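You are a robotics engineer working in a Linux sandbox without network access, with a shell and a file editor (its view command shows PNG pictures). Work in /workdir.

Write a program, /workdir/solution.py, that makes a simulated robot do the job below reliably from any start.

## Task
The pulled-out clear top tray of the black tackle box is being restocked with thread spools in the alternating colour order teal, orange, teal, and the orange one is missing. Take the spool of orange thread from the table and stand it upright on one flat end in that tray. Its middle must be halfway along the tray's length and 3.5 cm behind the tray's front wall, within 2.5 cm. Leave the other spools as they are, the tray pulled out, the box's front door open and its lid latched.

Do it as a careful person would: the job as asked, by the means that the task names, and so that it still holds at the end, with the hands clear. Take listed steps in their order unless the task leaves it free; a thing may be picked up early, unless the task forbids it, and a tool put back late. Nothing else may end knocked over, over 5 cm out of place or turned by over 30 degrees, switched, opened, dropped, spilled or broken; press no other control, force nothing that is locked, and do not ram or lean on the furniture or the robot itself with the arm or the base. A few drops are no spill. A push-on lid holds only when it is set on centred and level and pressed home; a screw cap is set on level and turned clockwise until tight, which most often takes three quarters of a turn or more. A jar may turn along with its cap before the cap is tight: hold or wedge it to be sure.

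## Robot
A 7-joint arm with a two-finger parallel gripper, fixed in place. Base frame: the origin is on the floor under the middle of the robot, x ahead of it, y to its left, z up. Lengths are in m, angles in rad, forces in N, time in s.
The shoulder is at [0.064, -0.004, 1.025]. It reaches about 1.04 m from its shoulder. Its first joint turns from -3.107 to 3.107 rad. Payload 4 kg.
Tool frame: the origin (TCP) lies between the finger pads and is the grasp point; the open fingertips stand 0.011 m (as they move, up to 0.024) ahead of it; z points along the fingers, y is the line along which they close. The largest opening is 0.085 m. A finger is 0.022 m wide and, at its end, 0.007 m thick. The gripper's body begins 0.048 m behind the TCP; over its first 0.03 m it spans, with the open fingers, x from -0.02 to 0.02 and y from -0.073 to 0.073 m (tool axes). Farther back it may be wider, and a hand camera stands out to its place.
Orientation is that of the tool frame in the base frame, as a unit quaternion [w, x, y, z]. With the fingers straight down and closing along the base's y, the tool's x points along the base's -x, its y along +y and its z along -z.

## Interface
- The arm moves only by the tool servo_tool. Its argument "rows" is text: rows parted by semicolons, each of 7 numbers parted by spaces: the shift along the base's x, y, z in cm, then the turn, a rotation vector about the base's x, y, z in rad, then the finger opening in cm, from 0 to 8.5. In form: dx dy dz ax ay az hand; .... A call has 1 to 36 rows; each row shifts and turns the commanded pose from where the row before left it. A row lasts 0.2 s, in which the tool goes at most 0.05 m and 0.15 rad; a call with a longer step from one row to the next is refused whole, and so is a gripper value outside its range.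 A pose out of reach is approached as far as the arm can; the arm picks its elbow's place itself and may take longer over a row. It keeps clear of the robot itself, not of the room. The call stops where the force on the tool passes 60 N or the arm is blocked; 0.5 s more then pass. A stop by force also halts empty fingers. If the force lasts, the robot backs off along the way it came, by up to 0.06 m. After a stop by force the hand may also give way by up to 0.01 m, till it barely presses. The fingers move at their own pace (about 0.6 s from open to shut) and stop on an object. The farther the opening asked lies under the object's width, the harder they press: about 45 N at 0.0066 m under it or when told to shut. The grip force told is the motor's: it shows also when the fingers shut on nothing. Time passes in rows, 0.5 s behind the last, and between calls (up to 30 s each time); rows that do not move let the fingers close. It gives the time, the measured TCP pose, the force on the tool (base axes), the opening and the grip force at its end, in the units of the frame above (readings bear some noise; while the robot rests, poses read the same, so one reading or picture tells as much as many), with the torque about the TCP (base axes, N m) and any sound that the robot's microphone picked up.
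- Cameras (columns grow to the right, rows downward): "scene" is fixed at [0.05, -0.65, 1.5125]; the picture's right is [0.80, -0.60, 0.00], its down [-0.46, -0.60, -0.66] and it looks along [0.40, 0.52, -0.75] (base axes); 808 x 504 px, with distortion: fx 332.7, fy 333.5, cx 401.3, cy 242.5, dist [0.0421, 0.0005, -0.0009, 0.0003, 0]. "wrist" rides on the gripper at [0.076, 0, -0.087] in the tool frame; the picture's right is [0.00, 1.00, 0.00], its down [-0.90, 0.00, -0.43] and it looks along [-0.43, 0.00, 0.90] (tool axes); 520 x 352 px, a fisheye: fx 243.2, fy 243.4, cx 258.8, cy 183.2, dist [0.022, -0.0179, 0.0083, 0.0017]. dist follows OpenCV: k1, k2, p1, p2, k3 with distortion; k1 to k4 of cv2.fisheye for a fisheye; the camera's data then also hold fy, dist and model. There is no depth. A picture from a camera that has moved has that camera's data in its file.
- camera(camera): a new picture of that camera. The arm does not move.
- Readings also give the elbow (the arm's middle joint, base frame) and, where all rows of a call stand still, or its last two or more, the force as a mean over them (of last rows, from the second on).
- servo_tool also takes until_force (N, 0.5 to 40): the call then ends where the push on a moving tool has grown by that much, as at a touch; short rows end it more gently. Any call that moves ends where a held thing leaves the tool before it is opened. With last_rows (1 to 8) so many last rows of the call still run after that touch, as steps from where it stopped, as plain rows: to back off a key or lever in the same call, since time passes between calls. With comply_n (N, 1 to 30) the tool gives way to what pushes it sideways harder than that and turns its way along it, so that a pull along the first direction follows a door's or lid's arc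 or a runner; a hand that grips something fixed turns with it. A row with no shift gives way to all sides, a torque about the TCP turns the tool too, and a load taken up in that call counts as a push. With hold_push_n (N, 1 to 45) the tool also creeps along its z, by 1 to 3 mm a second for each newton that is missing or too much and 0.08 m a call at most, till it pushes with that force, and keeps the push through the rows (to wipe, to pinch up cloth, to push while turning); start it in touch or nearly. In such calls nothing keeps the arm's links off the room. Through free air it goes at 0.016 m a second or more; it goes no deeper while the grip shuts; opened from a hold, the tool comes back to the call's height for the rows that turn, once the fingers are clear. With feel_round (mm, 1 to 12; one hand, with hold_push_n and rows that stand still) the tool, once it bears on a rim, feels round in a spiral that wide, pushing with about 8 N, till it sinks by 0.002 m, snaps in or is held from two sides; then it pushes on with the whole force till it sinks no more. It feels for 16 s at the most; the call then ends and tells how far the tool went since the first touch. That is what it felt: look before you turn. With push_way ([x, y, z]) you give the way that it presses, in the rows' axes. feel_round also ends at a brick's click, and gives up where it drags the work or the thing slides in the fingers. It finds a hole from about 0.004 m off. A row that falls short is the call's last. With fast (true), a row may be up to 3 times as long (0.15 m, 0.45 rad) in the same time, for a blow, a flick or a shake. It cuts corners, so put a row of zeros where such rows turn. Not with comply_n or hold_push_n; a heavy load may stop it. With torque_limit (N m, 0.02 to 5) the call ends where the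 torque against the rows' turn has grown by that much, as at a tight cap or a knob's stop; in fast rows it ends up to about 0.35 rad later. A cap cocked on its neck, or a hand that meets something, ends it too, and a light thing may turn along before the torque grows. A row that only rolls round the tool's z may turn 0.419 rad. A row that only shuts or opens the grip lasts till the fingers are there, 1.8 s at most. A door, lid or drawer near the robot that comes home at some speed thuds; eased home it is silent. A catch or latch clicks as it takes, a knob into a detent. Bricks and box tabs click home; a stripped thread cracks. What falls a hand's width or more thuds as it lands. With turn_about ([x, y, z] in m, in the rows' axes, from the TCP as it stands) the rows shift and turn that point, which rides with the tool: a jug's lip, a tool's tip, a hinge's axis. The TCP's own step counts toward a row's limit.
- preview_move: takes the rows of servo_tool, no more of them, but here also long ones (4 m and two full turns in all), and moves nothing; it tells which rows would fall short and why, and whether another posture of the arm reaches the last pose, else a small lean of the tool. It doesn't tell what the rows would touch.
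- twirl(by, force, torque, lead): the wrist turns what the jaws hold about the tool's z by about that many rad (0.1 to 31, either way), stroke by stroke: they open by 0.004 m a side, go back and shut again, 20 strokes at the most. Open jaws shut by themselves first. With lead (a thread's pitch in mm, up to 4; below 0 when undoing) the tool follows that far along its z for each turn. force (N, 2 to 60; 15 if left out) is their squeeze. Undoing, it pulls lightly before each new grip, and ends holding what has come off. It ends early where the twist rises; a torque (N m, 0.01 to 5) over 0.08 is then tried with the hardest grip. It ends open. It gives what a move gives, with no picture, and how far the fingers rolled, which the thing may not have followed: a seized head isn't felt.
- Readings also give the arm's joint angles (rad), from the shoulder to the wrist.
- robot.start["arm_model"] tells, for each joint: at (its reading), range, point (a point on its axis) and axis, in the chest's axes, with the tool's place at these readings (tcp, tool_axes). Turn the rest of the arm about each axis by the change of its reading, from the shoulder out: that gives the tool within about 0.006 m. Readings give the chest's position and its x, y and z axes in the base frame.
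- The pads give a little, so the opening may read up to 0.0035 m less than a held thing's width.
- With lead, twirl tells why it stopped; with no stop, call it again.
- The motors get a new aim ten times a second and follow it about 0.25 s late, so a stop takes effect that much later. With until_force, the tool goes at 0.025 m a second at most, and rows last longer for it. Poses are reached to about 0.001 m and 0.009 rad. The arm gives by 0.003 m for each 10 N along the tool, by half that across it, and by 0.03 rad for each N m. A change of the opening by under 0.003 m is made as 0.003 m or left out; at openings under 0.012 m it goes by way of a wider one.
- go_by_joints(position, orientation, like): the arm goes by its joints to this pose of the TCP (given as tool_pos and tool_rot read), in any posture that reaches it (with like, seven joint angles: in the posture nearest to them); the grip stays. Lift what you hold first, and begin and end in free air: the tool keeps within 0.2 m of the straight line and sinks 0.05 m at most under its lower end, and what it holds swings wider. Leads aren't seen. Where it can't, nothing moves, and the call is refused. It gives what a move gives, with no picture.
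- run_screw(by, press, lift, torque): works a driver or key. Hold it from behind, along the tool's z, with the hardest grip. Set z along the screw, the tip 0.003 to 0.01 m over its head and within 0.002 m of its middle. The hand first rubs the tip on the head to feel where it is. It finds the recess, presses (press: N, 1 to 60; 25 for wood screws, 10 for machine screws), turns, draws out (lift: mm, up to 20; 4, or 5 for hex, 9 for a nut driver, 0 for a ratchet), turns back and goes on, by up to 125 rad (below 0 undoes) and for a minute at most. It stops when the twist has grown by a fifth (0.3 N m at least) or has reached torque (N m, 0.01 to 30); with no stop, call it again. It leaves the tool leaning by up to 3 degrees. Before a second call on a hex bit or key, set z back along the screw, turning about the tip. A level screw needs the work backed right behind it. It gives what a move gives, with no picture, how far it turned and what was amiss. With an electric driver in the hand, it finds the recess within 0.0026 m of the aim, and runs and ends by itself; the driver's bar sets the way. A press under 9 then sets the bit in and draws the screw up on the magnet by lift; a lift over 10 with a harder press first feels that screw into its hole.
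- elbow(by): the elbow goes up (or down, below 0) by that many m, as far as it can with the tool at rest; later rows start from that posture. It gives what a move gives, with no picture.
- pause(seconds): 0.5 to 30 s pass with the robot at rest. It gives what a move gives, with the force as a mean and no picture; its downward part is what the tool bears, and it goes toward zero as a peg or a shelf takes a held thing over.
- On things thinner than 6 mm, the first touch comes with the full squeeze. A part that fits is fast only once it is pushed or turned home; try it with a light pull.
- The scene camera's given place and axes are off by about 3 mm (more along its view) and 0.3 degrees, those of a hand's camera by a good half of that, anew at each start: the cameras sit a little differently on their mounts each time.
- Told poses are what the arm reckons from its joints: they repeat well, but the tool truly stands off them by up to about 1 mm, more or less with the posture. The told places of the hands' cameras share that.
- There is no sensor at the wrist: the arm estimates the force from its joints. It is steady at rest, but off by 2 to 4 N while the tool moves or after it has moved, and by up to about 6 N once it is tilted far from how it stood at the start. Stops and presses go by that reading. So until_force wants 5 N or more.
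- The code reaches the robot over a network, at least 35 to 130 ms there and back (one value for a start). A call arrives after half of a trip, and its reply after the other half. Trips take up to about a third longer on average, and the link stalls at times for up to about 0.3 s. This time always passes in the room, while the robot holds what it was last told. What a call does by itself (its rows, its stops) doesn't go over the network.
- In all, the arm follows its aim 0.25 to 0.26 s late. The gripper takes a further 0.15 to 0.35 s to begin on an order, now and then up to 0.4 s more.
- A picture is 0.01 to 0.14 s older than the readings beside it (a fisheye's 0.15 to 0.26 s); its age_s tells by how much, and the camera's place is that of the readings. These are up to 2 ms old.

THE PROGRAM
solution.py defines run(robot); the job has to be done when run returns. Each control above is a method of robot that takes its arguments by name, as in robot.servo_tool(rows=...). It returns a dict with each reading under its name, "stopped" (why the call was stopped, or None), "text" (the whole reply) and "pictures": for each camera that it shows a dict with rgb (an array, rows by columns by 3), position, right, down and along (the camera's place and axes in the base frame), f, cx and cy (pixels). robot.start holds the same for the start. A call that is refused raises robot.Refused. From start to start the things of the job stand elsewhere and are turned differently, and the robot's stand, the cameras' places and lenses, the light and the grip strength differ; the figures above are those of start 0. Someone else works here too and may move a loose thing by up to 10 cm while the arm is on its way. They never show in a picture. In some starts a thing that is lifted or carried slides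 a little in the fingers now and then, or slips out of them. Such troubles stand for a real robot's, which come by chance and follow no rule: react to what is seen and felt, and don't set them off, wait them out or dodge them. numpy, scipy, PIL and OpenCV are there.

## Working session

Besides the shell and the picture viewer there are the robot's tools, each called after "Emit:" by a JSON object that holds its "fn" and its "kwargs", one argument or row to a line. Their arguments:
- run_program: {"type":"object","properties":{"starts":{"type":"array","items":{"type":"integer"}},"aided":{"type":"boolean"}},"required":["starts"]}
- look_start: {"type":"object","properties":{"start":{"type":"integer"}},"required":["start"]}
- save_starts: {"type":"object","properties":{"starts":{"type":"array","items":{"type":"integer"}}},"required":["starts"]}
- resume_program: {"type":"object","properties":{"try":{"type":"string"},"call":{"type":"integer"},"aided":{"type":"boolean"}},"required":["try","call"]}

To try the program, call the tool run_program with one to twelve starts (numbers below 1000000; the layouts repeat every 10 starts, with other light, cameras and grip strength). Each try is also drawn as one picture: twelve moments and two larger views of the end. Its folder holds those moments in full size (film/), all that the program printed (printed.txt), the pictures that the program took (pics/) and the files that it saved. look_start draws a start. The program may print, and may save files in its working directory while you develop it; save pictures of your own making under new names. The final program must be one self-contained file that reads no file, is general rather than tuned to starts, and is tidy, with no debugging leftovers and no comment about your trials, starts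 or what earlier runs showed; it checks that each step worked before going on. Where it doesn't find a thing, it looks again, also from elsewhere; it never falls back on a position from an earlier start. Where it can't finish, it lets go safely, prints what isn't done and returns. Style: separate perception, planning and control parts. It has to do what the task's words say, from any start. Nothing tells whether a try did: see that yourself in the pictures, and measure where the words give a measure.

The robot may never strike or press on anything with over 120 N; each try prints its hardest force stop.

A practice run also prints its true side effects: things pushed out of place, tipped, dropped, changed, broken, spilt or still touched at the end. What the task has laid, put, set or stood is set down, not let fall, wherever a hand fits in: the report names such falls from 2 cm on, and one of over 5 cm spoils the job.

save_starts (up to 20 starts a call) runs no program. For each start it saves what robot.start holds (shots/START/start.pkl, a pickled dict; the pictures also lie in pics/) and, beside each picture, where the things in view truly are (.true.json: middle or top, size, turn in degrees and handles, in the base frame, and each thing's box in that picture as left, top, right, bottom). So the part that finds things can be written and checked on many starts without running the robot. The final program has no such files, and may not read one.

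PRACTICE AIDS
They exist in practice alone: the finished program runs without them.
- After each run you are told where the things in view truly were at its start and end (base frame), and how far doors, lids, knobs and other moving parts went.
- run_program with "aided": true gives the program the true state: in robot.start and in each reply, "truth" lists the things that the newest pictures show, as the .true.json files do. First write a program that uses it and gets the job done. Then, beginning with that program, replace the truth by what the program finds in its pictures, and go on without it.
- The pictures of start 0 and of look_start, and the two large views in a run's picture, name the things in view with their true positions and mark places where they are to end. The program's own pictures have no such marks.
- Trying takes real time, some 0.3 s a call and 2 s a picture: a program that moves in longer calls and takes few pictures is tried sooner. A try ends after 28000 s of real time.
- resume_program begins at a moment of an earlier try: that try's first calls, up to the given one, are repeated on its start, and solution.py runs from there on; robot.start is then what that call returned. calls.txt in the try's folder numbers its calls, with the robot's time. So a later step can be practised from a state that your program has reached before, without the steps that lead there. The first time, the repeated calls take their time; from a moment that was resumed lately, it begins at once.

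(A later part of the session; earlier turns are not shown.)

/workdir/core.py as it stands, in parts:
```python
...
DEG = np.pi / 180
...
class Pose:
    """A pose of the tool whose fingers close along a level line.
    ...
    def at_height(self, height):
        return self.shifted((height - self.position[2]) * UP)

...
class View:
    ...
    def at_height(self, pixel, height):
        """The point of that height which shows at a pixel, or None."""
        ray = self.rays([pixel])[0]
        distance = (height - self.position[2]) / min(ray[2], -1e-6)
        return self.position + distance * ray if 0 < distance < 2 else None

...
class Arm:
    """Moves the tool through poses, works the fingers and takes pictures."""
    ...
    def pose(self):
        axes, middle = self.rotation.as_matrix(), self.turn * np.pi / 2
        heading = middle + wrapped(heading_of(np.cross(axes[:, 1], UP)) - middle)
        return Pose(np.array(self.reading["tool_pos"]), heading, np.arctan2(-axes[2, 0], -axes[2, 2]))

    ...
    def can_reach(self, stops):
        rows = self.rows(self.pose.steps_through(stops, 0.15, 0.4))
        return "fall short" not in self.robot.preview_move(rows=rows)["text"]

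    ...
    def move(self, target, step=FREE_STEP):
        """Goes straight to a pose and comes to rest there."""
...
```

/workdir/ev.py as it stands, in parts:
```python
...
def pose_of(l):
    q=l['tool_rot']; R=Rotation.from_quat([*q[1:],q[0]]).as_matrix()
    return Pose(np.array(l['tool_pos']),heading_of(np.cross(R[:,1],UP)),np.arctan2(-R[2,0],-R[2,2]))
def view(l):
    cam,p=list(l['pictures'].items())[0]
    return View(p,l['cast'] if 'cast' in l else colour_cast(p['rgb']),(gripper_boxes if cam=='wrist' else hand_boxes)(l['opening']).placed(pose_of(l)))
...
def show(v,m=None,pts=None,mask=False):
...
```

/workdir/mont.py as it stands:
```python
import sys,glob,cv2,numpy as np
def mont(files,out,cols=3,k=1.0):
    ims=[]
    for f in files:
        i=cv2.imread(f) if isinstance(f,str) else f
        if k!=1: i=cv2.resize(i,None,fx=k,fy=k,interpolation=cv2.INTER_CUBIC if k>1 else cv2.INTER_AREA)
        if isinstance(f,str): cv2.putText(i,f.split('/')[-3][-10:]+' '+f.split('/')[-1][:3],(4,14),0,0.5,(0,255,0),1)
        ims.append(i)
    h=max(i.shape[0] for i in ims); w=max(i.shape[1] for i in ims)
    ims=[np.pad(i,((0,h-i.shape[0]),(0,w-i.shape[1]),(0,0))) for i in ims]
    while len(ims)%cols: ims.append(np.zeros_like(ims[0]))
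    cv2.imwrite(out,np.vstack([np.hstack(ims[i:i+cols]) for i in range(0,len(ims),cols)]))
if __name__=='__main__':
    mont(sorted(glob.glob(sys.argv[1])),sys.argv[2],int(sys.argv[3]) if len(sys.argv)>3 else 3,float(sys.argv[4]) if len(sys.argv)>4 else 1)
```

Emit:
{"fn": "run_program", "kwargs": {
  "starts": [14,2,9],
  "aided": true
}}

```text
start 14: the program ran to its end; ended at 420 s after 659 calls; force stops 0; side effects: none; picture: runs/010_start14/film.png
truly, at the start (base frame, m): thread spool middle [0.55, -0.1, 0.768], turned -90.0 degrees; tackle box top tray compartment top [0.862, -0.065, 0.865], turned -83.0 degrees; curtain ring middle [0.59, 0.125, 0.76], turned -90.0 degrees; curtain ring middle [0.59, 0.078, 0.76], turned -90.0 degrees; thread spool middle [0.53, 0.0, 0.768], turned -90.0 degrees; curtain ring middle [0.64, 0.125, 0.76], turned -90.0 degrees; curtain ring middle [0.64, 0.078, 0.76], turned -90.0 degrees; curtain ring middle [0.69, 0.125, 0.76], turned -90.0 degrees
truly, at the end (base frame, m): thread spool middle [0.817, -0.092, 0.878], turned -103.0 degrees; tackle box top tray compartment top [0.862, -0.065, 0.865], turned -83.0 degrees; thread spool middle [0.53, 0.0, 0.768], turned -90.0 degrees; curtain ring middle [0.59, 0.078, 0.76], turned -90.0 degrees; curtain ring middle [0.59, 0.125, 0.76], turned -90.0 degrees; curtain ring middle [0.64, 0.078, 0.76], turned -90.0 degrees; curtain ring middle [0.64, 0.125, 0.76], turned -90.0 degrees
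truly, parts that move: tackle box lid latch turns from 0 (shut) to 90 (open) degrees: 0 at the start, 0 to 0 on the way, 0 at the end; tackle box top tray slides from 0 (shut) to 120 (open) mm: 120 at the start, 119.8 to 120 on the way, 119.8 at the end; tackle box handle turns from 0 (shut) to 90 (open) degrees: -0 at the start, -0 to -0 on the way, -0 at the end; tackle box front door turns from 0 (shut) to 92 (open) degrees: 92 at the start, 92 to 92 on the way, 92 at the end; tackle box lid turns from 0 (shut) to 100 (open) degrees: -0 at the start, -0 to -0 on the way, -0 at the end; tackle box middle tray slides from 0 (shut) to 120 (open) mm: 0 at the start, 0 to 0 on the way, 0 at the end; tackle box bottom tray slides from 0 (shut) to 120 (open) mm: 0 at the start, 0 to 0 on the way, 0 at the end
0 dropped uvw[-50, -12, 17] t0 y-104.0 -> FAILED 10 passes 346s ['the orange spool is not to be seen', 'the orange spool is not to be seen', 'the orange spool is not to be seen', 'the orange spool is not to be seen', 'the orange spool is not to be seen', 'the arm fell short of its aim', 'there is no clear way for the hand', 'there is no clear way for the hand', 'there is no clear way for the hand', 'there is no clear way for the hand'] uvw[-50, -12, 17] t0 y-104.0
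Not done: the orange spool was not seen standing upright at its place in the tray.

start 2: the program ran to its end; ended at 784 s after 883 calls; force stops 0; side effects: thread spool was let fall 5 cm into its place; picture: runs/010_start2/film.png
truly, at the start (base frame, m): thread spool middle [0.55, -0.05, 0.768], turned -90.0 degrees; tackle box top tray compartment top [0.862, -0.015, 0.865], turned -83.0 degrees; curtain ring middle [0.59, 0.175, 0.76], turned -90.0 degrees; curtain ring middle [0.59, 0.128, 0.76], turned -90.0 degrees; thread spool middle [0.53, 0.05, 0.768], turned -90.0 degrees; curtain ring middle [0.64, 0.175, 0.76], turned -90.0 degrees; curtain ring middle [0.64, 0.128, 0.76], turned -90.0 degrees
truly, at the end (base frame, m): thread spool middle [0.824, -0.022, 0.878], turned -143.0 degrees; tackle box top tray compartment top [0.862, -0.015, 0.865], turned -83.0 degrees; tackle box lid latch middle [0.872, -0.014, 0.979], turned to 0.0 degrees (shut 0.0, open 90.0); thread spool middle [0.835, -0.119, 0.878], turned -90.0 degrees; thread spool middle [0.811, 0.079, 0.878], turned -90.0 degrees; tackle box top tray middle [0.862, -0.015, 0.87], slid to 0.1195 (shut 0.0, open 0.12); tackle box handle middle [0.966, -0.003, 1.054], turned to -0.0 degrees (shut 0.0, open 90.0); thread spool middle [0.53, 0.05, 0.768], turned -90.0 degrees; tackle box front door middle [0.815, -0.02, 0.767], turned to 92.0 degrees (shut 0.0, open 92.0); tackle box lid middle [0.984, 0.0, 1.016], turned to -0.0 degrees (shut 0.0, open 100.0); cream tube middle [0.719, -0.22, 0.77], turned -165.0 degrees; curtain ring middle [0.64, 0.128, 0.76], turned -90.0 degrees; curtain ring middle [0.69, 0.128, 0.76], turned -90.0 degrees; curtain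 ring middle [0.59, 0.128, 0.76], turned -90.0 degrees; curtain ring middle [0.64, 0.175, 0.76], turned -90.0 degrees; curtain ring middle [0.69, 0.175, 0.76], turned -90.0 degrees
truly, parts that move: tackle box lid latch turns from 0 (shut) to 90 (open) degrees: 0 at the start, 0 to 0 on the way, 0 at the end; tackle box top tray slides from 0 (shut) to 120 (open) mm: 120 at the start, 119.5 to 120 on the way, 119.5 at the end; tackle box handle turns from 0 (shut) to 90 (open) degrees: -0 at the start, -0 to -0 on the way, -0 at the end; tackle box front door turns from 0 (shut) to 92 (open) degrees: 92 at the start, 92 to 92 on the way, 92 at the end; tackle box lid turns from 0 (shut) to 100 (open) degrees: -0 at the start, -0 to -0 on the way, -0 at the end; tackle box middle tray slides from 0 (shut) to 120 (open) mm: 0 at the start, 0 to 0 on the way, 0 at the end; tackle box bottom tray slides from 0 (shut) to 120 (open) mm: 0 at the start, 0 to 0 on the way, 0 at the end
0 dropped uvw[-37, -6, 14] t0 y-113.0 -> OK 2 passes 89s [] uvw[-39, 2, 14] t0 y-112.0
1 dropped uvw[-27, -4, 14] t0 y-118.0 -> OK 2 passes 120s [] uvw[-40, 2, 14] t0 y-118.0
2 dropped uvw[-58, 49, 14] t0 y-122.0 -> OK 7 passes 333s ['there is no room to take the spool', 'the orange spool is not to be seen', 'there is no room to take the spool', 'the orange spool is not to be seen', 'there is no room to take the spool'] uvw[-38, 2, 14] t0 y-123.0
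3 dropped uvw[-23, 9, 14] t0 y-135.0 -> OK 3 passes 115s [] uvw[-40, 2, 14] t0 y-143.0

start 9: the program ran to its end; ended at 360 s after 368 calls; force stops 0; side effects: none; picture: runs/010_start9/film.png
truly, at the start (base frame, m): thread spool middle [0.5, 0.0, 0.768], turned -90.0 degrees; tackle box top tray compartment top [0.812, 0.035, 0.865], turned -83.0 degrees; catalog middle [0.485, -0.19, 0.757], turned -96.0 degrees; catalog middle [0.435, -0.42, 0.757], turned -98.0 degrees; nail polish bottle middle [0.535, -0.44, 0.787], turned -90.0 degrees; cream tube middle [0.611, -0.335, 0.77], turned -152.0 degrees; nail polish bottle middle [0.55, -0.485, 0.787], turned -90.0 degrees; cream tube middle [0.639, -0.376, 0.77], turned -152.0 degrees; cream tube middle [0.669, -0.25, 0.77], turned -170.0 degrees; cream tube middle [0.669, -0.17, 0.77], turned -165.0 degrees; cream tube middle [0.664, -0.422, 0.77], turned -150.0 degrees
truly, at the end (base frame, m): thread spool middle [0.769, 0.029, 0.878], turned -174.0 degrees; tackle box top tray compartment top [0.813, 0.035, 0.865], turned -83.0 degrees; tackle box lid latch middle [0.822, 0.036, 0.979], turned to 0.0 degrees (shut 0.0, open 90.0); thread spool middle [0.785, -0.069, 0.878], turned -90.0 degrees; thread spool middle [0.761, 0.129, 0.878], turned -90.0 degrees; tackle box top tray middle [0.812, 0.035, 0.87], slid to 0.1189 (shut 0.0, open 0.12); tackle box handle middle [0.916, 0.047, 1.054], turned to -0.0 degrees (shut 0.0, open 90.0); tackle box front door middle [0.765, 0.03, 0.767], turned to 92.0 degrees (shut 0.0, open 92.0); thread spool middle [0.476, 0.104, 0.768], turned -91.0 degrees; tackle box lid middle [0.934, 0.05, 1.016], turned to -0.0 degrees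 (shut 0.0, open 100.0); cream tube middle [0.669, -0.17, 0.77], turned -165.0 degrees; curtain ring middle [0.59, 0.178, 0.76], turned -90.0 degrees; curtain ring middle [0.64, 0.178, 0.76], turned -90.0 degrees; curtain ring middle [0.54, 0.178, 0.76], turned -90.0 degrees; curtain ring middle [0.59, 0.225, 0.76], turned -90.0 degrees; curtain ring middle [0.64, 0.225, 0.76], turned -90.0 degrees
truly, parts that move: tackle box lid latch turns from 0 (shut) to 90 (open) degrees: 0 at the start, 0 to 0 on the way, 0 at the end; tackle box top tray slides from 0 (shut) to 120 (open) mm: 120 at the start, 118.9 to 120 on the way, 118.9 at the end; tackle box handle turns from 0 (shut) to 90 (open) degrees: -0 at the start, -0 to -0 on the way, -0 at the end; tackle box front door turns from 0 (shut) to 92 (open) degrees: 92 at the start, 92 to 92 on the way, 92 at the end; tackle box lid turns from 0 (shut) to 100 (open) degrees: -0 at the start, -0 to -0 on the way, -0 at the end; tackle box middle tray slides from 0 (shut) to 120 (open) mm: 0 at the start, 0 to 0 on the way, 0 at the end; tackle box bottom tray slides from 0 (shut) to 120 (open) mm: 0 at the start, 0 to 0 on the way, 0 at the end
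0 setup: the spool slipped out of the fingers
0 dropped uvw[-258, 99, -92] t90 y98.0 -> OK 3 passes 97s [] uvw[-41, 4, 16] t0 y170.0
1 dropped uvw[-14, 47, 17] t0 y-161.0 -> OK 2 passes 53s [] uvw[-45, 4, 17] t0 y-173.0
2 dropped uvw[-35, 22, 16] t0 y-172.0 -> OK 2 passes 53s [] uvw[-44, 2, 16] t0 y-173.0
3 dropped uvw[-17, -44, 16] t0 y-169.0 -> OK 2 passes 53s [] uvw[-46, 3, 16] t0 y-174.0
```

```bash
cd /workdir && awk '/DROP 0/{f=1} f' runs/010_start14/trace.txt | grep -vE "^(drift)" | cut -c1-200 | head -36; echo ...; grep -n -B6 -A8 "fell short" runs/010_start14/trace.txt | cut -c1-200 | head -40; awk '/DROP 2/{f=1} f' runs/010_start2/trace.txt | grep -E "^(====|inspect|grasp|set_grip \[0.0\]|held_spool|feel|release|resting|.*RAISED)" | cut -c1-200 | head -40
```

```text
=========== DROP 0
set_grip [0.085] -> None @P([0.812, -0.088, 0.926] h-1 l25) t=45.0 F=[1.8, 0.6, 0.1] o=0.0851 0.0s
move [P([0.656, -0.095, 1.05] h7 l30), 0.035] -> None @P([0.657, -0.095, 1.051] h7 l30) t=47.1 F=[3.4, 1.0, 0.5] o=0.0851 0.0s
look wrist 9
fit_tray  -> T([0.8635, -0.0682, 0.8613] h7.8 m0.87)  0.2s
move [P([0.746, -0.084, 1.001] h8 l20), 0.035] -> None @P([0.746, -0.084, 1.0] h8 l20) t=48.9 F=[0.7, -0.3, 1.1] o=0.0851 0.0s
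look wrist 10
fit_tray  -> T([0.8646, -0.0692, 0.8618] h6.6 m0.82)  0.2s
move [P([0.467, -0.116, 1.082] h7 l15), 0.035] -> None @P([0.466, -0.116, 1.083] h7 l15) t=52.0 F=[2.5, 0.4, 0.5] o=0.0851 0.0s
look wrist 11
look scene 12
spool_sightings  -> [S([0.4066, -0.4881, 0.7648] ax[-0.4, 0.6, 0.69] t46 m0.98), S([0.3766, -0.229, 0.7649] ax[0.03, -0.92, 0.39] t67 m0.58), S([0.4277, -0.5143, 0.7643] ax[0.32, 0.77, 0.56] t56 m0.51
spool_sightings  -> [S([0.8, -0.1041, 0.8746] ax[0.28, 0.64, 0.72] t44 m0.69)]  0.4s
move [P([0.547, -0.106, 0.882] h7 l30), 0.035] -> None @P([0.547, -0.106, 0.882] h7 l30) t=56.4 F=[2.1, 0.2, 0.6] o=0.0851 0.0s
look wrist 13
look scene 14
spool_sightings  -> [S([0.5645, -0.2929, 0.7656] ax[-0.46, 0.48, 0.74] t42 m0.50)]  0.3s
spool_sightings  -> [S([0.7999, -0.1041, 0.8746] ax[0.28, 0.64, 0.71] t44 m0.71)]  0.3s
move [P([0.578, -0.203, 1.042] h-23 l10), 0.035] -> None @P([0.578, -0.203, 1.042] h-23 l10) t=59.6 F=[0.2, 0.3, 0.6] o=0.0851 0.0s
look wrist 15
look scene 16
spool_sightings  -> [S([0.4405, -0.3173, 0.7649] ax[0.63, 0.27, 0.73] t43 m0.53)]  0.6s
spool_sightings  -> [S([0.7996, -0.1047, 0.8746] ax[0.3, 0.67, 0.68] t47 m0.69)]  0.3s
move [P([0.555, -0.005, 1.042] h37 l10), 0.035] -> None @P([0.554, -0.005, 1.042] h37 l10) t=64.1 F=[1.3, -0.4, 0.2] o=0.0851 0.0s
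look wrist 17
look scene 18
spool_sightings  -> []  0.2s
spool_sightings  -> [S([0.8, -0.1041, 0.8746] ax[-0.27, -0.64, -0.72] t44 m0.69)]  0.5s
move [P([0.77, 0.051, 0.937] h-198 l-25), 0.035] -> None @P([0.77, 0.051, 0.937] h-198 l-25) t=75.4 F=[2.0, 1.1, 0.7] o=0.0851 0.0s
look wrist 19
look scene 20
spool_sightings  -> [S([0.819, -0.0876, 0.874] ax[-0.01, 0.02, 1.0] t2 m0.93)]  0.2s
spool_sightings  -> [S([0.7997, -0.1044, 0.8746] ax[0.28, 0.66, 0.7] t46 m0.70)]  0.3s
move [P([0.753, -0.013, 0.944] h-48 l10), 0.035] -> None @P([0.753, -0.014, 0.945] h-48 l10) t=83.4 F=[0.0, 0.6, -0.1] o=0.0851 0.0s
look wrist 21
inspect [[0.819, -0.0876, 0.874]] -> None  0.2s
...
313-look wrist 102
314-drift  -> [0.0, 0.0, 0.0]  0.0s
315-feel_towards [P([0.821, -0.091, 0.891] h7 l17), 0.005] -> False @P([0.822, -0.091, 0.891] h7 l17) t=386.6 F=[1.7, 0.3, 1.4] o=0.0621 0.0s
316-look wrist 103
317-drift  -> [0.0, 0.0, 0.0]  0.0s
318-set_grip [0.0] -> None @P([0.822, -0.091, 0.892] h7 l17) t=388.6 F=[1.7, 0.7, 1.4] o=0.0304 0.0s
319:move RAISED the arm fell short of its aim
320-release_on_table RAISED there is no place to stand the spool up
321-feel_towards [P([0.822, -0.092, 0.751] h6 l17), 0.012] -> True @P([0.821, -0.092, 0.892] h6 l17) t=412.8 F=[0.9, 0.7, 3.0] o=0.0304 0.0s
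322-set_grip [0.052] -> None @P([0.822, -0.092, 0.891] h6 l17) t=414.2 F=[0.2, 1.1, 2.2] o=0.052 0.0s
323-move [P([0.808, -0.094, 0.936] h6 l17), 0.02] -> None @P([0.808, -0.094, 0.936] h6 l17) t=415.6 F=[1.2, 0.5, -0.7] o=0.052 0.0s
324-set_grip [0.085] -> None @P([0.808, -0.094, 0.936] h6 l17) t=416.8 F=[1.2, 0.4, -0.7] o=0.0851 0.0s
325-move [P([0.4, -0.0, 1.12] h0 l20), 0.035] -> None @P([0.4, 0.0, 1.119] h0 l20) t=420.4 F=[3.4, 0.1, 0.6] o=0.0851 0.0s
=========== DROP 2
resting_spool  -> S([0.8, 0.0233, 0.8772] ax[0.0, 0.0, 1.0] t0 m0.85)  0.5s
inspect [[0.7991, 0.0238, 0.8766]] -> S([0.8, 0.0233, 0.8772] ax[0.0, 0.0, 1.0] t0 m0.85)  1.1s
grasp RAISED there is no room to take the spool
inspect [[0.8, 0.0233, 0.8772]] -> None  0.1s
inspect [[0.3765, -0.1773, 0.7677]] -> None  3.3s
inspect [[0.4178, -0.1748, 0.7675]] -> None  2.8s
resting_spool  -> S([0.8001, 0.0233, 0.8772] ax[0.0, 0.0, 1.0] t0 m0.84)  0.5s
inspect [[0.7994, 0.0236, 0.8768]] -> S([0.8001, 0.0233, 0.8772] ax[0.0, 0.0, 1.0] t0 m0.84)  1.2s
grasp RAISED there is no room to take the spool
inspect [[0.8001, 0.0233, 0.8772]] -> None  0.1s
inspect [[0.4168, -0.1741, 0.7674]] -> None  2.5s
inspect [[0.3762, -0.1775, 0.7676]] -> None  3.2s
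resting_spool  -> S([0.8002, 0.0236, 0.8765] ax[0.0, 0.0, 1.0] t0 m0.86)  0.4s
inspect [[0.7991, 0.0235, 0.8766]] -> S([0.8002, 0.0236, 0.8765] ax[0.0, 0.0, 1.0] t0 m0.86)  0.9s
grasp RAISED there is no room to take the spool
resting_spool  -> S([0.8003, 0.0232, 0.8772] ax[0.0, 0.0, 1.0] t0 m0.84)  0.5s
inspect [[0.8002, 0.0236, 0.8765]] -> S([0.8003, 0.0232, 0.8772] ax[0.0, 0.0, 1.0] t0 m0.84)  1.0s
grasp  -> [P([0.802, 0.023, 0.895] h7 l17) o0.046, [P([0.735, -0.115, 0.938] h-138 l-25), P([0.735, -0.115, 0.94] h-138 l-25), P([0.719, 0.013, 0.94] h7 l17), P([0.719, 0.013, 0.94] h7 l17)]]  0.3s
feel_towards [P([0.802, 0.023, 0.895] h7 l17), 0.005] -> False @P([0.802, 0.024, 0.895] h7 l17) t=607.5 F=[-1.7, 0.4, 1.8] o=0.0463 0.0s
set_grip [0.0] -> None @P([0.802, 0.024, 0.895] h7 l17) t=609.4 F=[-1.8, 0.2, 2.2] o=0.032 0.0s
held_spool  -> S([0.0072, -0.0022, 0.0165] ax[-0.29, -0.0, -0.96] t17 m0.00)  0.1s
release_in_tray  -> P([0.826, -0.022, 0.896] h7 l21)  0.0s
held_spool  -> S([0.0067, -0.002, 0.0162] ax[-0.29, -0.0, -0.96] t17 m0.00)  0.1s
release_in_tray  -> P([0.825, -0.022, 0.895] h7 l21)  0.0s
held_spool  -> S([0.007, -0.0023, 0.0164] ax[-0.29, -0.0, -0.96] t17 m0.00)  0.1s
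release_in_tray  -> P([0.825, -0.022, 0.896] h7 l21)  0.0s
feel_towards [P([0.825, -0.022, 0.884] h7 l21), 0.002] -> True @P([0.825, -0.022, 0.896] h7 l21) t=620.5 F=[-0.5, -0.8, 1.9] o=0.032 0.0s
resting_spool  -> S([0.8246, -0.0243, 0.8767] ax[0.0, 0.0, 1.0] t0 m0.87)  0.6s
inspect [[0.825, -0.024, 0.8783]] -> S([0.8246, -0.0243, 0.8767] ax[0.0, 0.0, 1.0] t0 m0.87)  1.3s
resting_spool  -> S([0.8245, -0.0241, 0.8771] ax[0.0, 0.0, 1.0] t0 m0.86)  0.6s
inspect [[0.8246, -0.0243, 0.8767]] -> S([0.8245, -0.0241, 0.8771] ax[0.0, 0.0, 1.0] t0 m0.86)  1.2s
grasp  -> [P([0.818, -0.025, 0.895] h7 l25) o0.062, [P([0.797, -0.027, 0.94] h7 l25)]]  0.4s
feel_towards [P([0.818, -0.025, 0.895] h7 l25), 0.005] -> False @P([0.818, -0.024, 0.895] h7 l25) t=661.1 F=[-1.0, -0.7, 1.3] o=0.0624 0.0s
set_grip [0.0] -> None @P([0.818, -0.025, 0.894] h7 l25) t=663.0 F=[-1.5, -0.9, 1.8] o=0.032 0.0s
=========== DROP 3
resting_spool  -> S([0.8384, -0.0135, 0.8797] ax[0.0, 0.0, 1.0] t0 m0.82)  0.4s
inspect [[0.8159, -0.0169, 0.8768]] -> S([0.8384, -0.0135, 0.8797] ax[0.0, 0.0, 1.0] t0 m0.82)  1.2s
grasp  -> [P([0.832, -0.014, 0.898] h7 l25) o0.062, [P([0.74, -0.158, 0.938] h-138 l-25), P([0.74, -0.158, 0.943] h-138 l-25), P([0.724, -0.028, 0.943] h7 l25), P([0.724, -0.028, 0.943] h7 l25)]]  0.4
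feel_towards [P([0.833, -0.016, 0.898] h7 l25), 0.005] -> False @P([0.833, -0.016, 0.898] h7 l25) t=711.5 F=[-2.7, 1.0, 2.4] o=0.0624 0.0s
```

```bash
cd /workdir && cat > t.py <<'E'
from ev import *
L=pickle.load(open('runs/010_start14/log.pkl','rb'))
mont([show(view(L[i])) for i in range(9,30) if 'wrist' in L[i]['pictures']][:12],'pics/m.png',4,0.9)
E
python3 t.py
```

```text
(no output)
```

View /workdir/pics/m.png

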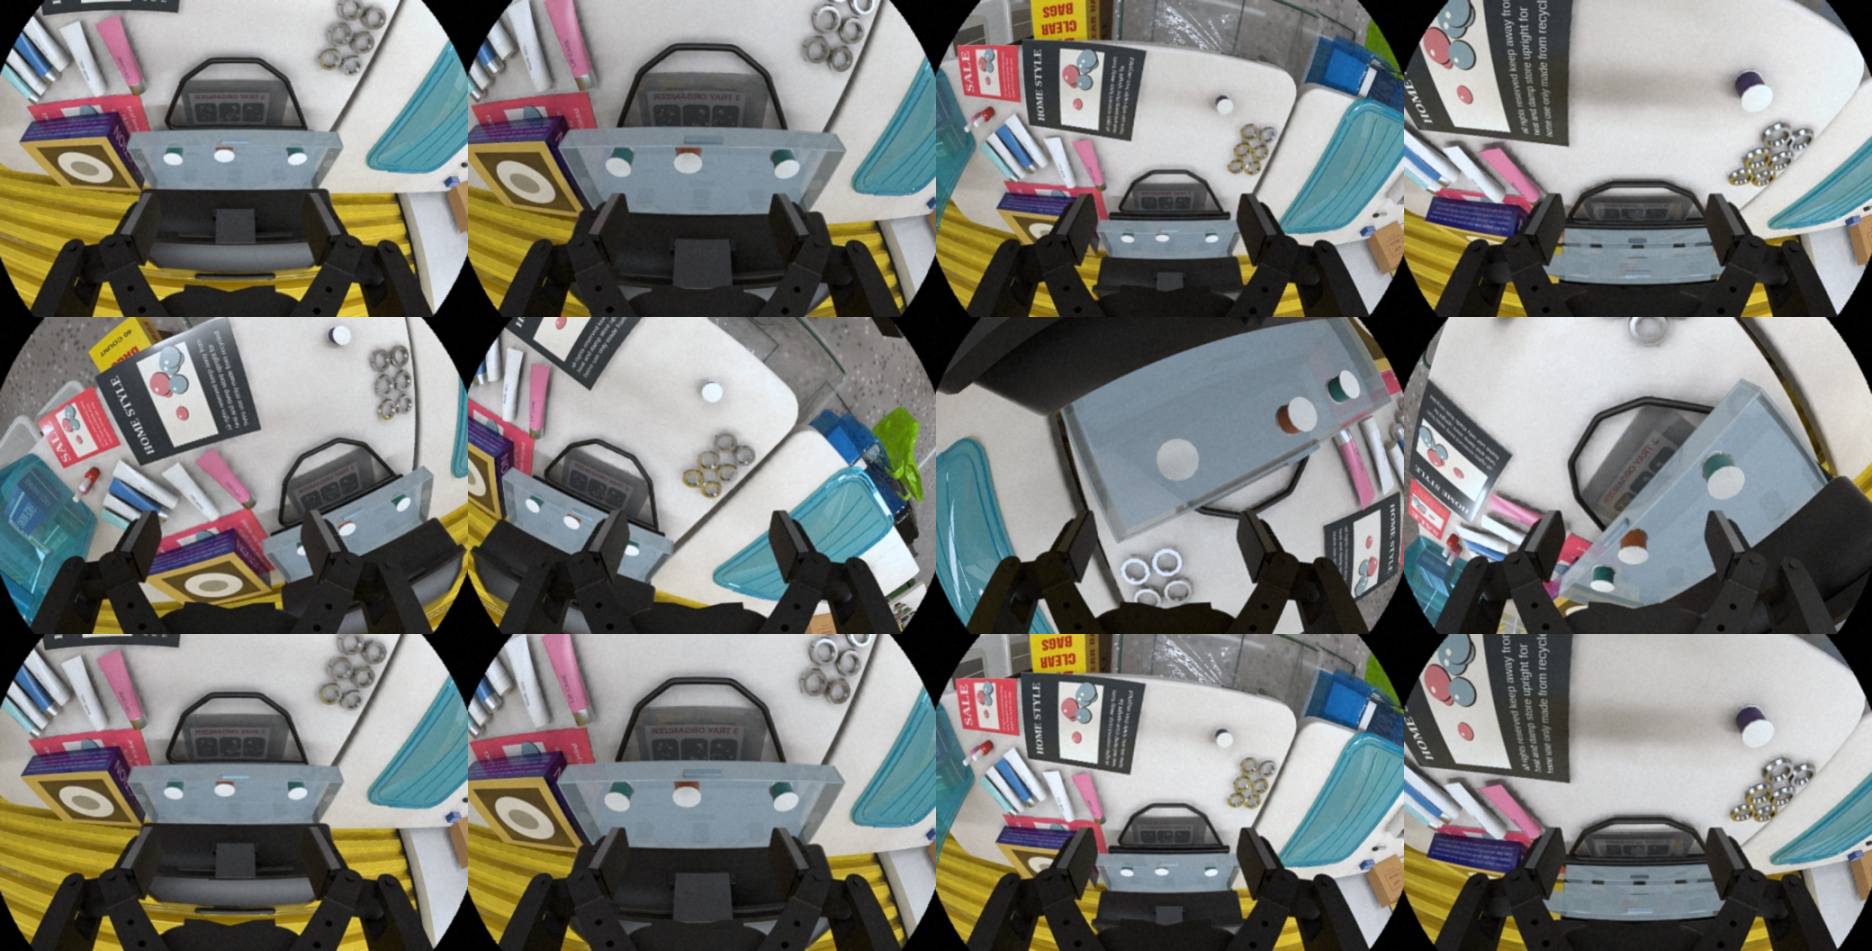

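```bash
cd /workdir && grep -n "servo_tool" runs/010_start14/calls.txt | tail -12 | cut -c1-260; cat > t.py <<'E'
from ev import *
L=pickle.load(open('runs/010_start14/log.pkl','rb'))
for i in list(range(0,26))+list(range(96,104)):
    l=L[i]
    if 'wrist' in l['pictures']:
        p=pose_of(l); print(i,l['time'],np.round(p.position,3),round(p.heading/DEG),round(p.lean/DEG),l['joint angles'],l['elbow'])
s=pickle.load(open('shots/14/start.pkl','rb'))
import pprint; pprint.pprint(s['arm_model'],width=200)
import glob
for f in sorted(glob.glob('shots/*/start.pkl')):
    s=pickle.load(open(f,'rb')); print(f,s['chest position'],s['tool_pos'],s['joint angles'])
E
python3 t.py
```

```text
433:433 373.5 s servo_tool
434:434 381.3 s servo_tool
435:435 382.5 s servo_tool
436:436 383.9 s servo_tool
438:438 386.6 s servo_tool
440:440 388.6 s servo_tool
441:441 389.8 s servo_tool
654:654 412.8 s servo_tool
655:655 414.2 s servo_tool
656:656 415.6 s servo_tool
657:657 416.8 s servo_tool
659:659 420.4 s servo_tool
0 5.9 [ 0.4  -0.    1.12] 0 20 [-1.389, 0.606, -2.18, 1.826, 0.745, 1.442, 2.307] [0.0872, -0.2342, 1.3739]
1 9.0 [ 0.653 -0.09   1.047] 7 30 [-0.969, 0.911, -1.6, 1.491, 1.143, 1.173, 2.669] [0.2359, -0.278, 1.288]
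2 11.0 [ 0.746 -0.088  1.   ] 8 20 [-0.611, 1.068, -1.429, 0.979, 1.157, 1.395, 2.908] [0.353, -0.219, 1.233]
3 14.2 [ 0.466 -0.118  1.08 ] 7 15 [-1.318, 0.78, -1.868, 1.651, 0.853, 1.478, 2.738] [0.12, -0.2861, 1.3281]
5 18.6 [ 0.527 -0.113  0.853] 32 10 [-1.054, 1.178, -1.515, 1.772, 1.211, 1.271, 3.016] [0.2407, -0.342, 1.1921]
6 21.3 [ 0.523 -0.088  0.853] -18 10 [-0.915, 0.997, -1.342, 1.859, 1.22, 1.159, 1.976] [0.2652, -0.2831, 1.2591]
7 27.1 [ 0.524 -0.105  0.829] 7 25 [-1.147, 1.087, -1.375, 2.117, 1.613, 0.874, 2.201] [0.2028, -0.3409, 1.226]
8 30.2 [ 0.546 -0.102  0.784] 6 25 [-1.07, 1.185, -1.279, 2.075, 1.754, 0.866, 2.133] [0.2381, -0.3439, 1.1889]
9 47.1 [ 0.657 -0.095  1.051] 7 30 [-0.965, 0.923, -1.611, 1.464, 1.15, 1.192, 2.683] [0.239, -0.2799, 1.284]
10 48.9 [ 0.746 -0.084  1.   ] 8 20 [-0.602, 1.059, -1.412, 0.981, 1.148, 1.389, 2.896] [0.3539, -0.2151, 1.2361]
11 52.0 [ 0.466 -0.116  1.083] 7 15 [-1.311, 0.777, -1.868, 1.642, 0.848, 1.487, 2.737] [0.122, -0.2841, 1.329]
13 56.4 [ 0.547 -0.106  0.882] 7 30 [-1.194, 1.031, -1.47, 2.075, 1.546, 0.853, 2.264] [0.1809, -0.337, 1.2469]
15 59.6 [ 0.578 -0.203  1.042] -23 10 [-0.97, 0.855, -1.429, 1.232, 0.956, 1.552, 2.489] [0.228, -0.265, 1.3049]
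17 64.1 [ 0.554 -0.005  1.042] 37 10 [-0.794, 0.911, -1.676, 1.422, 0.941, 1.569, 3.06] [0.2811, -0.2429, 1.2879]
19 75.4 [0.77  0.051 0.937] 162 -25 [-0.063, 0.833, -0.471, 1.122, 0.702, 0.948, -0.857] [0.3679, -0.0251, 1.3101]
21 83.4 [ 0.753 -0.014  0.945] -48 10 [-0.171, 1.056, -0.829, 0.66, 0.86, 1.522, 2.0] [0.4169, -0.069, 1.236]
22 87.1 [ 0.657 -0.094  1.051] 7 30 [-0.937, 0.73, -1.319, 1.461, 0.86, 0.991, 2.834] [0.215, -0.2279, 1.3431]
23 88.9 [ 0.746 -0.084  1.001] 7 20 [-0.571, 0.958, -1.148, 0.969, 0.89, 1.274, 2.981] [0.342, -0.1919, 1.272]
24 92.0 [ 0.467 -0.115  1.081] 7 15 [-1.374, 0.648, -1.738, 1.649, 0.705, 1.351, 2.876] [0.0959, -0.2462, 1.364]
96 332.9 [ 0.555 -0.006  1.041] 37 10 [-0.733, 1.096, -1.927, 1.421, 1.161, 1.787, 2.936] [0.326, -0.259, 1.223]
98 344.2 [0.77  0.049 0.936] 162 -25 [-0.206, 0.93, -0.846, 1.115, 1.04, 1.093, -1.005] [0.3859, -0.076, 1.28]
100 357.1 [ 0.791 -0.078  0.963] -18 10 [-0.215, 1.199, -1.243, 0.316, 1.22, 1.667, 2.738] [0.439, -0.0919, 1.1831]
101 369.1 [0.771 0.037 0.935] 162 -25 [-0.232, 0.935, -0.859, 1.115, 1.04, 1.091, -0.983] [0.3851, -0.0849, 1.2781]
102 383.9 [ 0.807 -0.092  0.935] 7 17 [-0.417, 1.236, -1.412, 0.627, 1.274, 1.459, 3.047] [0.4169, -0.1699, 1.1689]
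103 386.6 [ 0.822 -0.091  0.891] 7 17 [-0.398, 1.297, -1.377, 0.604, 1.281, 1.395, 3.06] [0.4279, -0.166, 1.1439]
{'at': [0.08011, 0.25953, -0.52482, 1.38457, 0.12898, 1.53118, 2.54609],
 'axis': [[0.0, 0.0, 1.0], [-0.0801, 0.9968, 0.0], [-0.2557, -0.0205, -0.9665], [-0.552, 0.8239, 0.1285], [-0.8273, -0.5604, 0.0393], [-0.5609, 0.8279, 0.0], [-0.0003, -0.0002, 1.0]],
 'point': [[0.06, 0.0, -0.1284], [0.0604, -0.0054, 0.0], [0.1147, -0.0074, 0.2033], [0.165, 0.0022, 0.4075], [0.3339, 0.1242, 0.4001], [0.4215, 0.1838, 0.396], [0.4214, 0.1839, 0.2285]],
 'range': [[-3.05433, 3.05433], [-2.19911, 2.19911], [-3.05433, 3.05433], [0.03491, 2.53073], [-3.05433, 3.05433], [-2.04204, 2.04204], [-3.05433, 3.05433]],
 'slides': [False, False, False, False, False, False, False],
 'tcp': [0.4215, 0.184, 0.0865],
 'tool_axes': [[-1.0, 0.0001, -0.0003], [0.0001, 1.0, 0.0002], [0.0003, 0.0002, -1.0]]}
shots/0/start.pkl [0.0001, 0.0, 1.0247] [0.3203, 0.3356, 1.0494] [0.838, 0.288, -0.096, 1.508, 0.028, 1.346, 2.206]
shots/1/start.pkl [0.0001, -0.0, 1.0249] [0.3138, -0.278, 1.0817] [-0.817, 0.157, 0.021, 1.571, -0.003, 1.414, -2.304]
shots/10/start.pkl [-0.0, -0.0, 1.0248] [0.5265, 0.1331, 1.0754] [-0.077, 0.489, -0.616, 1.211, 0.274, 1.524, 2.646]
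shots/11/start.pkl [0.0001, 0.0, 1.0248] [0.4584, -0.0328, 1.0291] [2.152, -0.862, 1.36, 1.667, 0.843, 1.667, 2.351]
shots/12/start.pkl [0.0, 0.0002, 1.0247] [0.3259, 0.291, 1.0697] [0.799, 0.204, -0.035, 1.55, 0.007, 1.386, 2.307]
shots/13/start.pkl [0.0001, 0.0001, 1.0248] [0.4341, 0.1514, 1.0321] [-0.34, 0.424, -1.049, 1.595, 0.374, 1.342, 2.386]
shots/14/start.pkl [-0.0, -0.0001, 1.0247] [0.4216, 0.184, 1.1115] [0.08, 0.26, -0.525, 1.384, 0.129, 1.531, 2.546]
shots/15/start.pkl [-0.0, 0.0, 1.0247] [0.4596, -0.0214, 1.0654] [2.166, -0.771, 1.386, 1.573, 0.763, 1.696, 2.409]
shots/16/start.pkl [-0.0001, 0.0001, 1.0247] [0.4544, -0.0722, 1.1084] [0.087, 0.206, 0.349, 1.433, -0.072, 1.513, -2.88]
shots/17/start.pkl [-0.0001, 0.0001, 1.0247] [0.4263, -0.1739, 1.1101] [-0.002, 0.232, 0.588, 1.417, -0.127, 1.531, -2.559]
shots/18/start.pkl [0.0001, -0.0002, 1.0248] [0.473, 0.0622, 1.115] [-0.614, 0.531, -1.339, 1.325, 0.518, 1.665, 2.508]
shots/19/start.pkl [-0.0, 0.0, 1.0248] [0.4602, 0.0195, 1.0782] [-0.805, 0.688, -1.616, 1.485, 0.693, 1.663, 2.395]
shots/2/start.pkl [-0.0001, 0.0001, 1.0248] [0.3704, 0.2736, 1.0774] [0.597, 0.251, -0.161, 1.47, 0.04, 1.421, 2.381]
shots/3/start.pkl [0.0001, -0.0001, 1.0249] [0.4313, 0.1592, 1.0968] [-0.34, 0.403, -1.121, 1.421, 0.361, 1.539, 2.382]
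shots/4/start.pkl [0.0001, -0.0001, 1.0246] [0.3879, -0.2462, 1.1086] [-0.394, 0.23, 0.335, 1.401, -0.075, 1.522, -2.417]
shots/5/start.pkl [-0.0001, -0.0001, 1.0248] [0.4388, 0.1379, 1.0566] [-0.396, 0.417, -1.093, 1.534, 0.372, 1.417, 2.424]
shots/6/start.pkl [-0.0001, -0.0001, 1.0248] [0.5431, -0.0097, 1.0126] [-0.552, 0.611, -0.941, 1.372, 0.489, 1.401, 2.759]
shots/7/start.pkl [0.0001, -0.0, 1.0246] [0.4459, -0.113, 1.0555] [0.077, 0.234, 0.466, 1.58, -0.105, 1.353, -2.735]
shots/8/start.pkl [-0.0, -0.0001, 1.0248] [0.4399, 0.0356, 1.0619] [2.241, -0.695, 1.414, 1.637, 0.686, 1.62, 2.306]
shots/9/start.pkl [0.0002, 0.0, 1.0248] [0.3787, -0.2816, 1.0422] [-0.607, 0.288, 0.162, 1.531, -0.047, 1.328, -2.368]
```

```bash
cd /workdir && cat > t.py <<'E'
from ev import *
for d in sorted(glob.glob('runs/00[6-9]_*')+glob.glob('runs/010_*')):
    try: L=pickle.load(open(d+'/log.pkl','rb'))
    except: continue
    q=[(round(pose_of(l).lean/DEG),l['joint angles'][6]) for l in L if l['opening']<0.04 and l['tool_pos'][0]>0.74]
    print(d,q[:8])
E
python3 t.py
cat > flip.py <<'E'

def run(robot):
    arm=Arm(robot); pose=Pose(np.array(robot.start["chest position"]) + [0.4, 0, 0.095], 0.0, 20 * DEG)
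    arm.move(arm.pose.at_height(max(pose.position[2], arm.pose.position[2])))
    x, y, z, w = Rotation.from_matrix(pose.axes).as_quat().tolist()
    t=arm.turn
    print(robot.start['joint angles'])
    for like in ([1.3*t,0.55,2.0*t,2.1,-0.8*t+np.pi*t,-1.1,-2.2*t+np.pi*t],):
        try:
            r=robot.go_by_joints(position=pose.position.tolist(), orientation=[w, x, y, z], like=like); print(r['time'],r['joint angles'],r['elbow'],r['text'][:100])
        except robot.Refused as e: print('refused',e)
E
cat core.py flip.py > solution.py
```

```text
runs/006_start0 [(23, 2.641)]
runs/007_start11 [(23, 2.941)]
runs/007_start19 [(17, 2.712)]
runs/007_start3 [(26, 2.496)]
runs/007_start4 [(23, -2.482)]
runs/007_start7 [(24, -2.443)]
runs/007_start9 [(21, -2.485)]
runs/008_start2 [(25, 0.555), (17, 0.51), (17, 0.508)]
runs/008_start9 [(25, -2.492), (25, -2.36), (25, -2.349), (25, -2.36)]
runs/009_start14 [(25, 2.904), (25, 2.852)]
runs/009_start2 [(25, 2.822), (25, 2.819), (25, 2.829), (25, 2.782)]
runs/009_start9 [(25, -0.562), (25, -0.621), (17, -0.45), (24, -0.571)]
runs/010_start14 []
runs/010_start2 [(25, 2.787), (25, 2.775), (25, 2.77), (25, 2.768), (17, 2.813), (21, 2.892), (25, 2.77), (25, 2.775)]
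runs/010_start9 [(25, -2.416), (33, -1.955), (29, -2.257), (25, -2.403), (25, -2.347), (33, -1.937), (33, -2.185)]
```

Emit:
{"fn": "run_program", "kwargs": {
  "starts": [14,9,11],
  "aided": true
}}

```text
start 14: the program ran to its end; ended at 14 s after 2 calls; force stops 0; side effects: none; picture: runs/011_start14/film.png
truly, at the start (base frame, m): thread spool middle [0.55, -0.1, 0.768], turned -90.0 degrees; tackle box top tray compartment top [0.862, -0.065, 0.865], turned -83.0 degrees; curtain ring middle [0.59, 0.125, 0.76], turned -90.0 degrees; curtain ring middle [0.59, 0.078, 0.76], turned -90.0 degrees; thread spool middle [0.53, 0.0, 0.768], turned -90.0 degrees; curtain ring middle [0.64, 0.125, 0.76], turned -90.0 degrees; curtain ring middle [0.64, 0.078, 0.76], turned -90.0 degrees; curtain ring middle [0.69, 0.125, 0.76], turned -90.0 degrees
truly, at the end (base frame, m): thread spool middle [0.55, -0.1, 0.768], turned -90.0 degrees; tackle box top tray compartment top [0.862, -0.065, 0.865], turned -83.0 degrees; thread spool middle [0.53, 0.0, 0.768], turned -90.0 degrees; curtain ring middle [0.59, 0.078, 0.76], turned -90.0 degrees; curtain ring middle [0.59, 0.125, 0.76], turned -90.0 degrees; curtain ring middle [0.64, 0.078, 0.76], turned -90.0 degrees
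[0.08, 0.26, -0.525, 1.384, 0.129, 1.531, 2.546]
14.0 [-1.431, 0.572, -2.169, 1.824, -2.429, -1.41, -0.787] [0.0762, -0.2232, 1.3809] time: 14.0
tool_pos: [0.4, -0.0001, 1.12]
tool_rot: [0.173, -0.001, 0.985, -0.001]
ft_force: [1.8, 0

start 9: the program ran to its end; ended at 18 s after 2 calls; force stops 0; side effects: none; picture: runs/011_start9/film.png
truly, at the start (base frame, m): thread spool middle [0.5, 0.0, 0.768], turned -90.0 degrees; tackle box top tray compartment top [0.812, 0.035, 0.865], turned -83.0 degrees; catalog middle [0.485, -0.19, 0.757], turned -96.0 degrees; catalog middle [0.435, -0.42, 0.757], turned -98.0 degrees; nail polish bottle middle [0.535, -0.44, 0.787], turned -90.0 degrees; cream tube middle [0.611, -0.335, 0.77], turned -152.0 degrees; nail polish bottle middle [0.55, -0.485, 0.787], turned -90.0 degrees; cream tube middle [0.639, -0.376, 0.77], turned -152.0 degrees; cream tube middle [0.669, -0.25, 0.77], turned -170.0 degrees; cream tube middle [0.669, -0.17, 0.77], turned -165.0 degrees; cream tube middle [0.664, -0.422, 0.77], turned -150.0 degrees
truly, at the end (base frame, m): thread spool middle [0.5, 0.0, 0.768], turned -90.0 degrees; tackle box top tray compartment top [0.812, 0.035, 0.865], turned -83.0 degrees; thread spool middle [0.48, 0.1, 0.768], turned -90.0 degrees; catalog middle [0.485, -0.19, 0.757], turned -96.0 degrees; curtain ring middle [0.54, 0.178, 0.76], turned -90.0 degrees; curtain ring middle [0.59, 0.178, 0.76], turned -90.0 degrees; tackle box lid latch middle [0.822, 0.036, 0.979], turned to 0.0 degrees (shut 0.0, open 90.0); curtain ring middle [0.54, 0.225, 0.76], turned -90.0 degrees
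truly, parts that move: tackle box lid latch turns from 0 (shut) to 90 (open) degrees: 0 at the start, 0 to 0 on the way, 0 at the end
[-0.607, 0.288, 0.162, 1.531, -0.047, 1.328, -2.368]
17.6 [1.592, 0.538, 2.351, 1.868, 2.517, -1.421, 0.803] [0.0719, 0.22, 1.3839] time: 17.6
tool_pos: [0.3999, -0.0002, 1.1199]
tool_rot: [0.174, 0.001, 0.985, 0.001]
ft_force: [-0.

start 11: the program ran to its end; ended at 14 s after 2 calls; force stops 0; side effects: none; picture: runs/011_start11/film.png
truly, at the start (base frame, m): thread spool middle [0.55, -0.1, 0.768], turned -90.0 degrees; tackle box top tray compartment top [0.862, -0.065, 0.865], turned -83.0 degrees; thread spool middle [0.53, 0.0, 0.768], turned -90.0 degrees; curtain ring middle [0.59, 0.078, 0.76], turned -90.0 degrees; curtain ring middle [0.59, 0.125, 0.76], turned -90.0 degrees; curtain ring middle [0.64, 0.078, 0.76], turned -90.0 degrees; curtain ring middle [0.64, 0.125, 0.76], turned -90.0 degrees; curtain ring middle [0.69, 0.078, 0.76], turned -90.0 degrees; catalog middle [0.535, -0.29, 0.757], turned -96.0 degrees; thread spool middle [0.81, 0.029, 0.878], turned -90.0 degrees; curtain ring middle [0.69, 0.125, 0.76], turned -90.0 degrees; tackle box lid latch middle [0.872, -0.064, 0.979], turned to 0.0 degrees (shut 0.0, open 90.0); thread spool middle [0.834, -0.169, 0.878], turned -90.0 degrees; tackle box top tray middle [0.861, -0.065, 0.87], slid to 0.12 (shut 0.0, open 0.12); cream tube middle [0.72, -0.27, 0.77], turned -165.0 degrees; tackle box front door middle [0.815, -0.069, 0.767], turned to 92.0 degrees (shut 0.0, open 92.0)
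truly, at the end (base frame, m): thread spool middle [0.55, -0.1, 0.768], turned -90.0 degrees; tackle box top tray compartment top [0.862, -0.065, 0.865], turned -83.0 degrees; thread spool middle [0.53, 0.0, 0.768], turned -90.0 degrees; curtain ring middle [0.59, 0.078, 0.76], turned -90.0 degrees; curtain ring middle [0.59, 0.125, 0.76], turned -90.0 degrees; curtain ring middle [0.64, 0.078, 0.76], turned -90.0 degrees
truly, parts that move: tackle box lid latch turns from 0 (shut) to 90 (open) degrees: 0 at the start, 0 to 0 on the way, 0 at the end; tackle box top tray slides from 0 (shut) to 120 (open) mm: 120 at the start, 120 to 120 on the way, 120 at the end; tackle box front door turns from 0 (shut) to 92 (open) degrees: 92 at the start, 92 to 92 on the way, 92 at the end
[2.152, -0.862, 1.36, 1.667, 0.843, 1.667, 2.351]
14.2 [-1.435, 0.576, -2.176, 1.829, -2.428, -1.405, -0.794] [0.075, -0.2249, 1.3812] time: 14.2
tool_pos: [0.4004, 0.0006, 1.12]
tool_rot: [0.175, 0.001, 0.984, 0.001]
ft_force: [-0.9,
```

View /workdir/runs/011_start9/film.png

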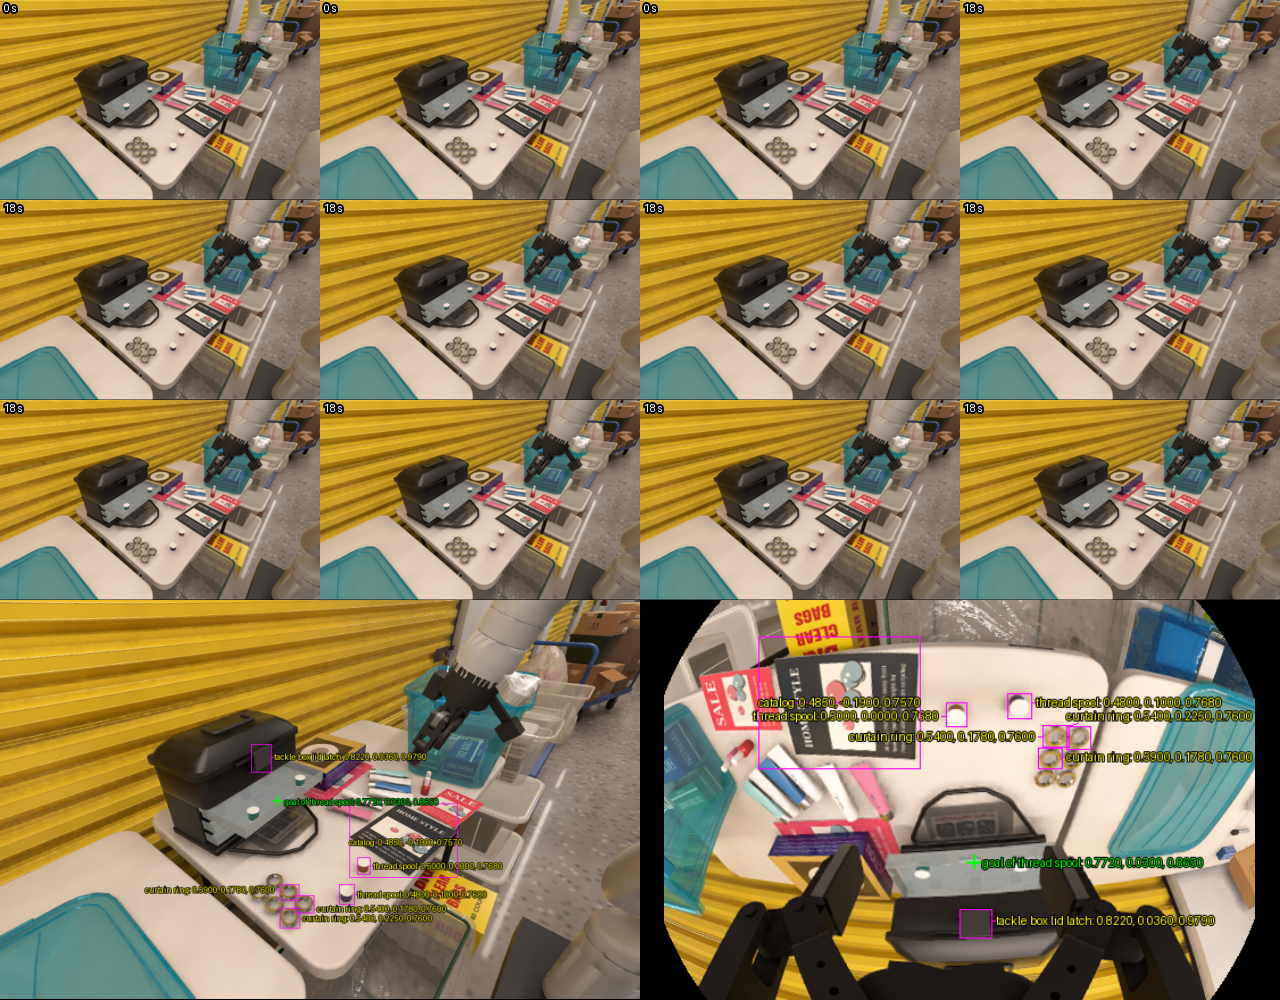

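```bash
cd /workdir && cat > flip.py <<'E'

def run(robot):
    arm=Arm(robot); pose=Pose(np.array(robot.start["chest position"]) + [0.4, 0, 0.095], 0.0, 20 * DEG)
    arm.move(arm.pose.at_height(max(pose.position[2], arm.pose.position[2])))
    x, y, z, w = Rotation.from_matrix(pose.axes).as_quat().tolist()
    out=open('map.txt','w')
    for t in (-arm.turn,arm.turn):
        like=[1.3*t,0.55,2.0*t,2.1,-0.8*t+np.pi*t,-1.1,-2.2*t+np.pi*t]
        try:
            arm.reading=r=robot.go_by_joints(position=pose.position.tolist(), orientation=[w, x, y, z], like=like); print(t,r['time'],r['joint angles'],r['elbow'])
        except robot.Refused as e: print('refused',e); continue
        arm.move(Pose(np.array([0.62,-0.05,0.98]),0.0,20*DEG))
        print('posture',t,arm.reading['joint angles'],file=out)
        for p in ((0.48,-0.1,0.8),(0.66,0.0,0.8),(0.81,-0.07,0.94),(0.77,-0.19,0.94),(0.76,0.06,0.94)):
            for lean in (10,25,42,-25,-42):
                print(p,'%4d'%lean,''.join('+' if arm.can_reach([Pose(np.array(p),h*DEG,lean*DEG)]) else '.' for h in range(-210,211,30)),file=out,flush=True)
        arm.move(pose)
E
python3 - <<'E'
s=open('/workdir/core.py').read().replace('self.turn * np.pi / 2','0.0')
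open('/workdir/solution.py','w').write(s+open('/workdir/flip.py').read())
E
```

```text
(no output)
```

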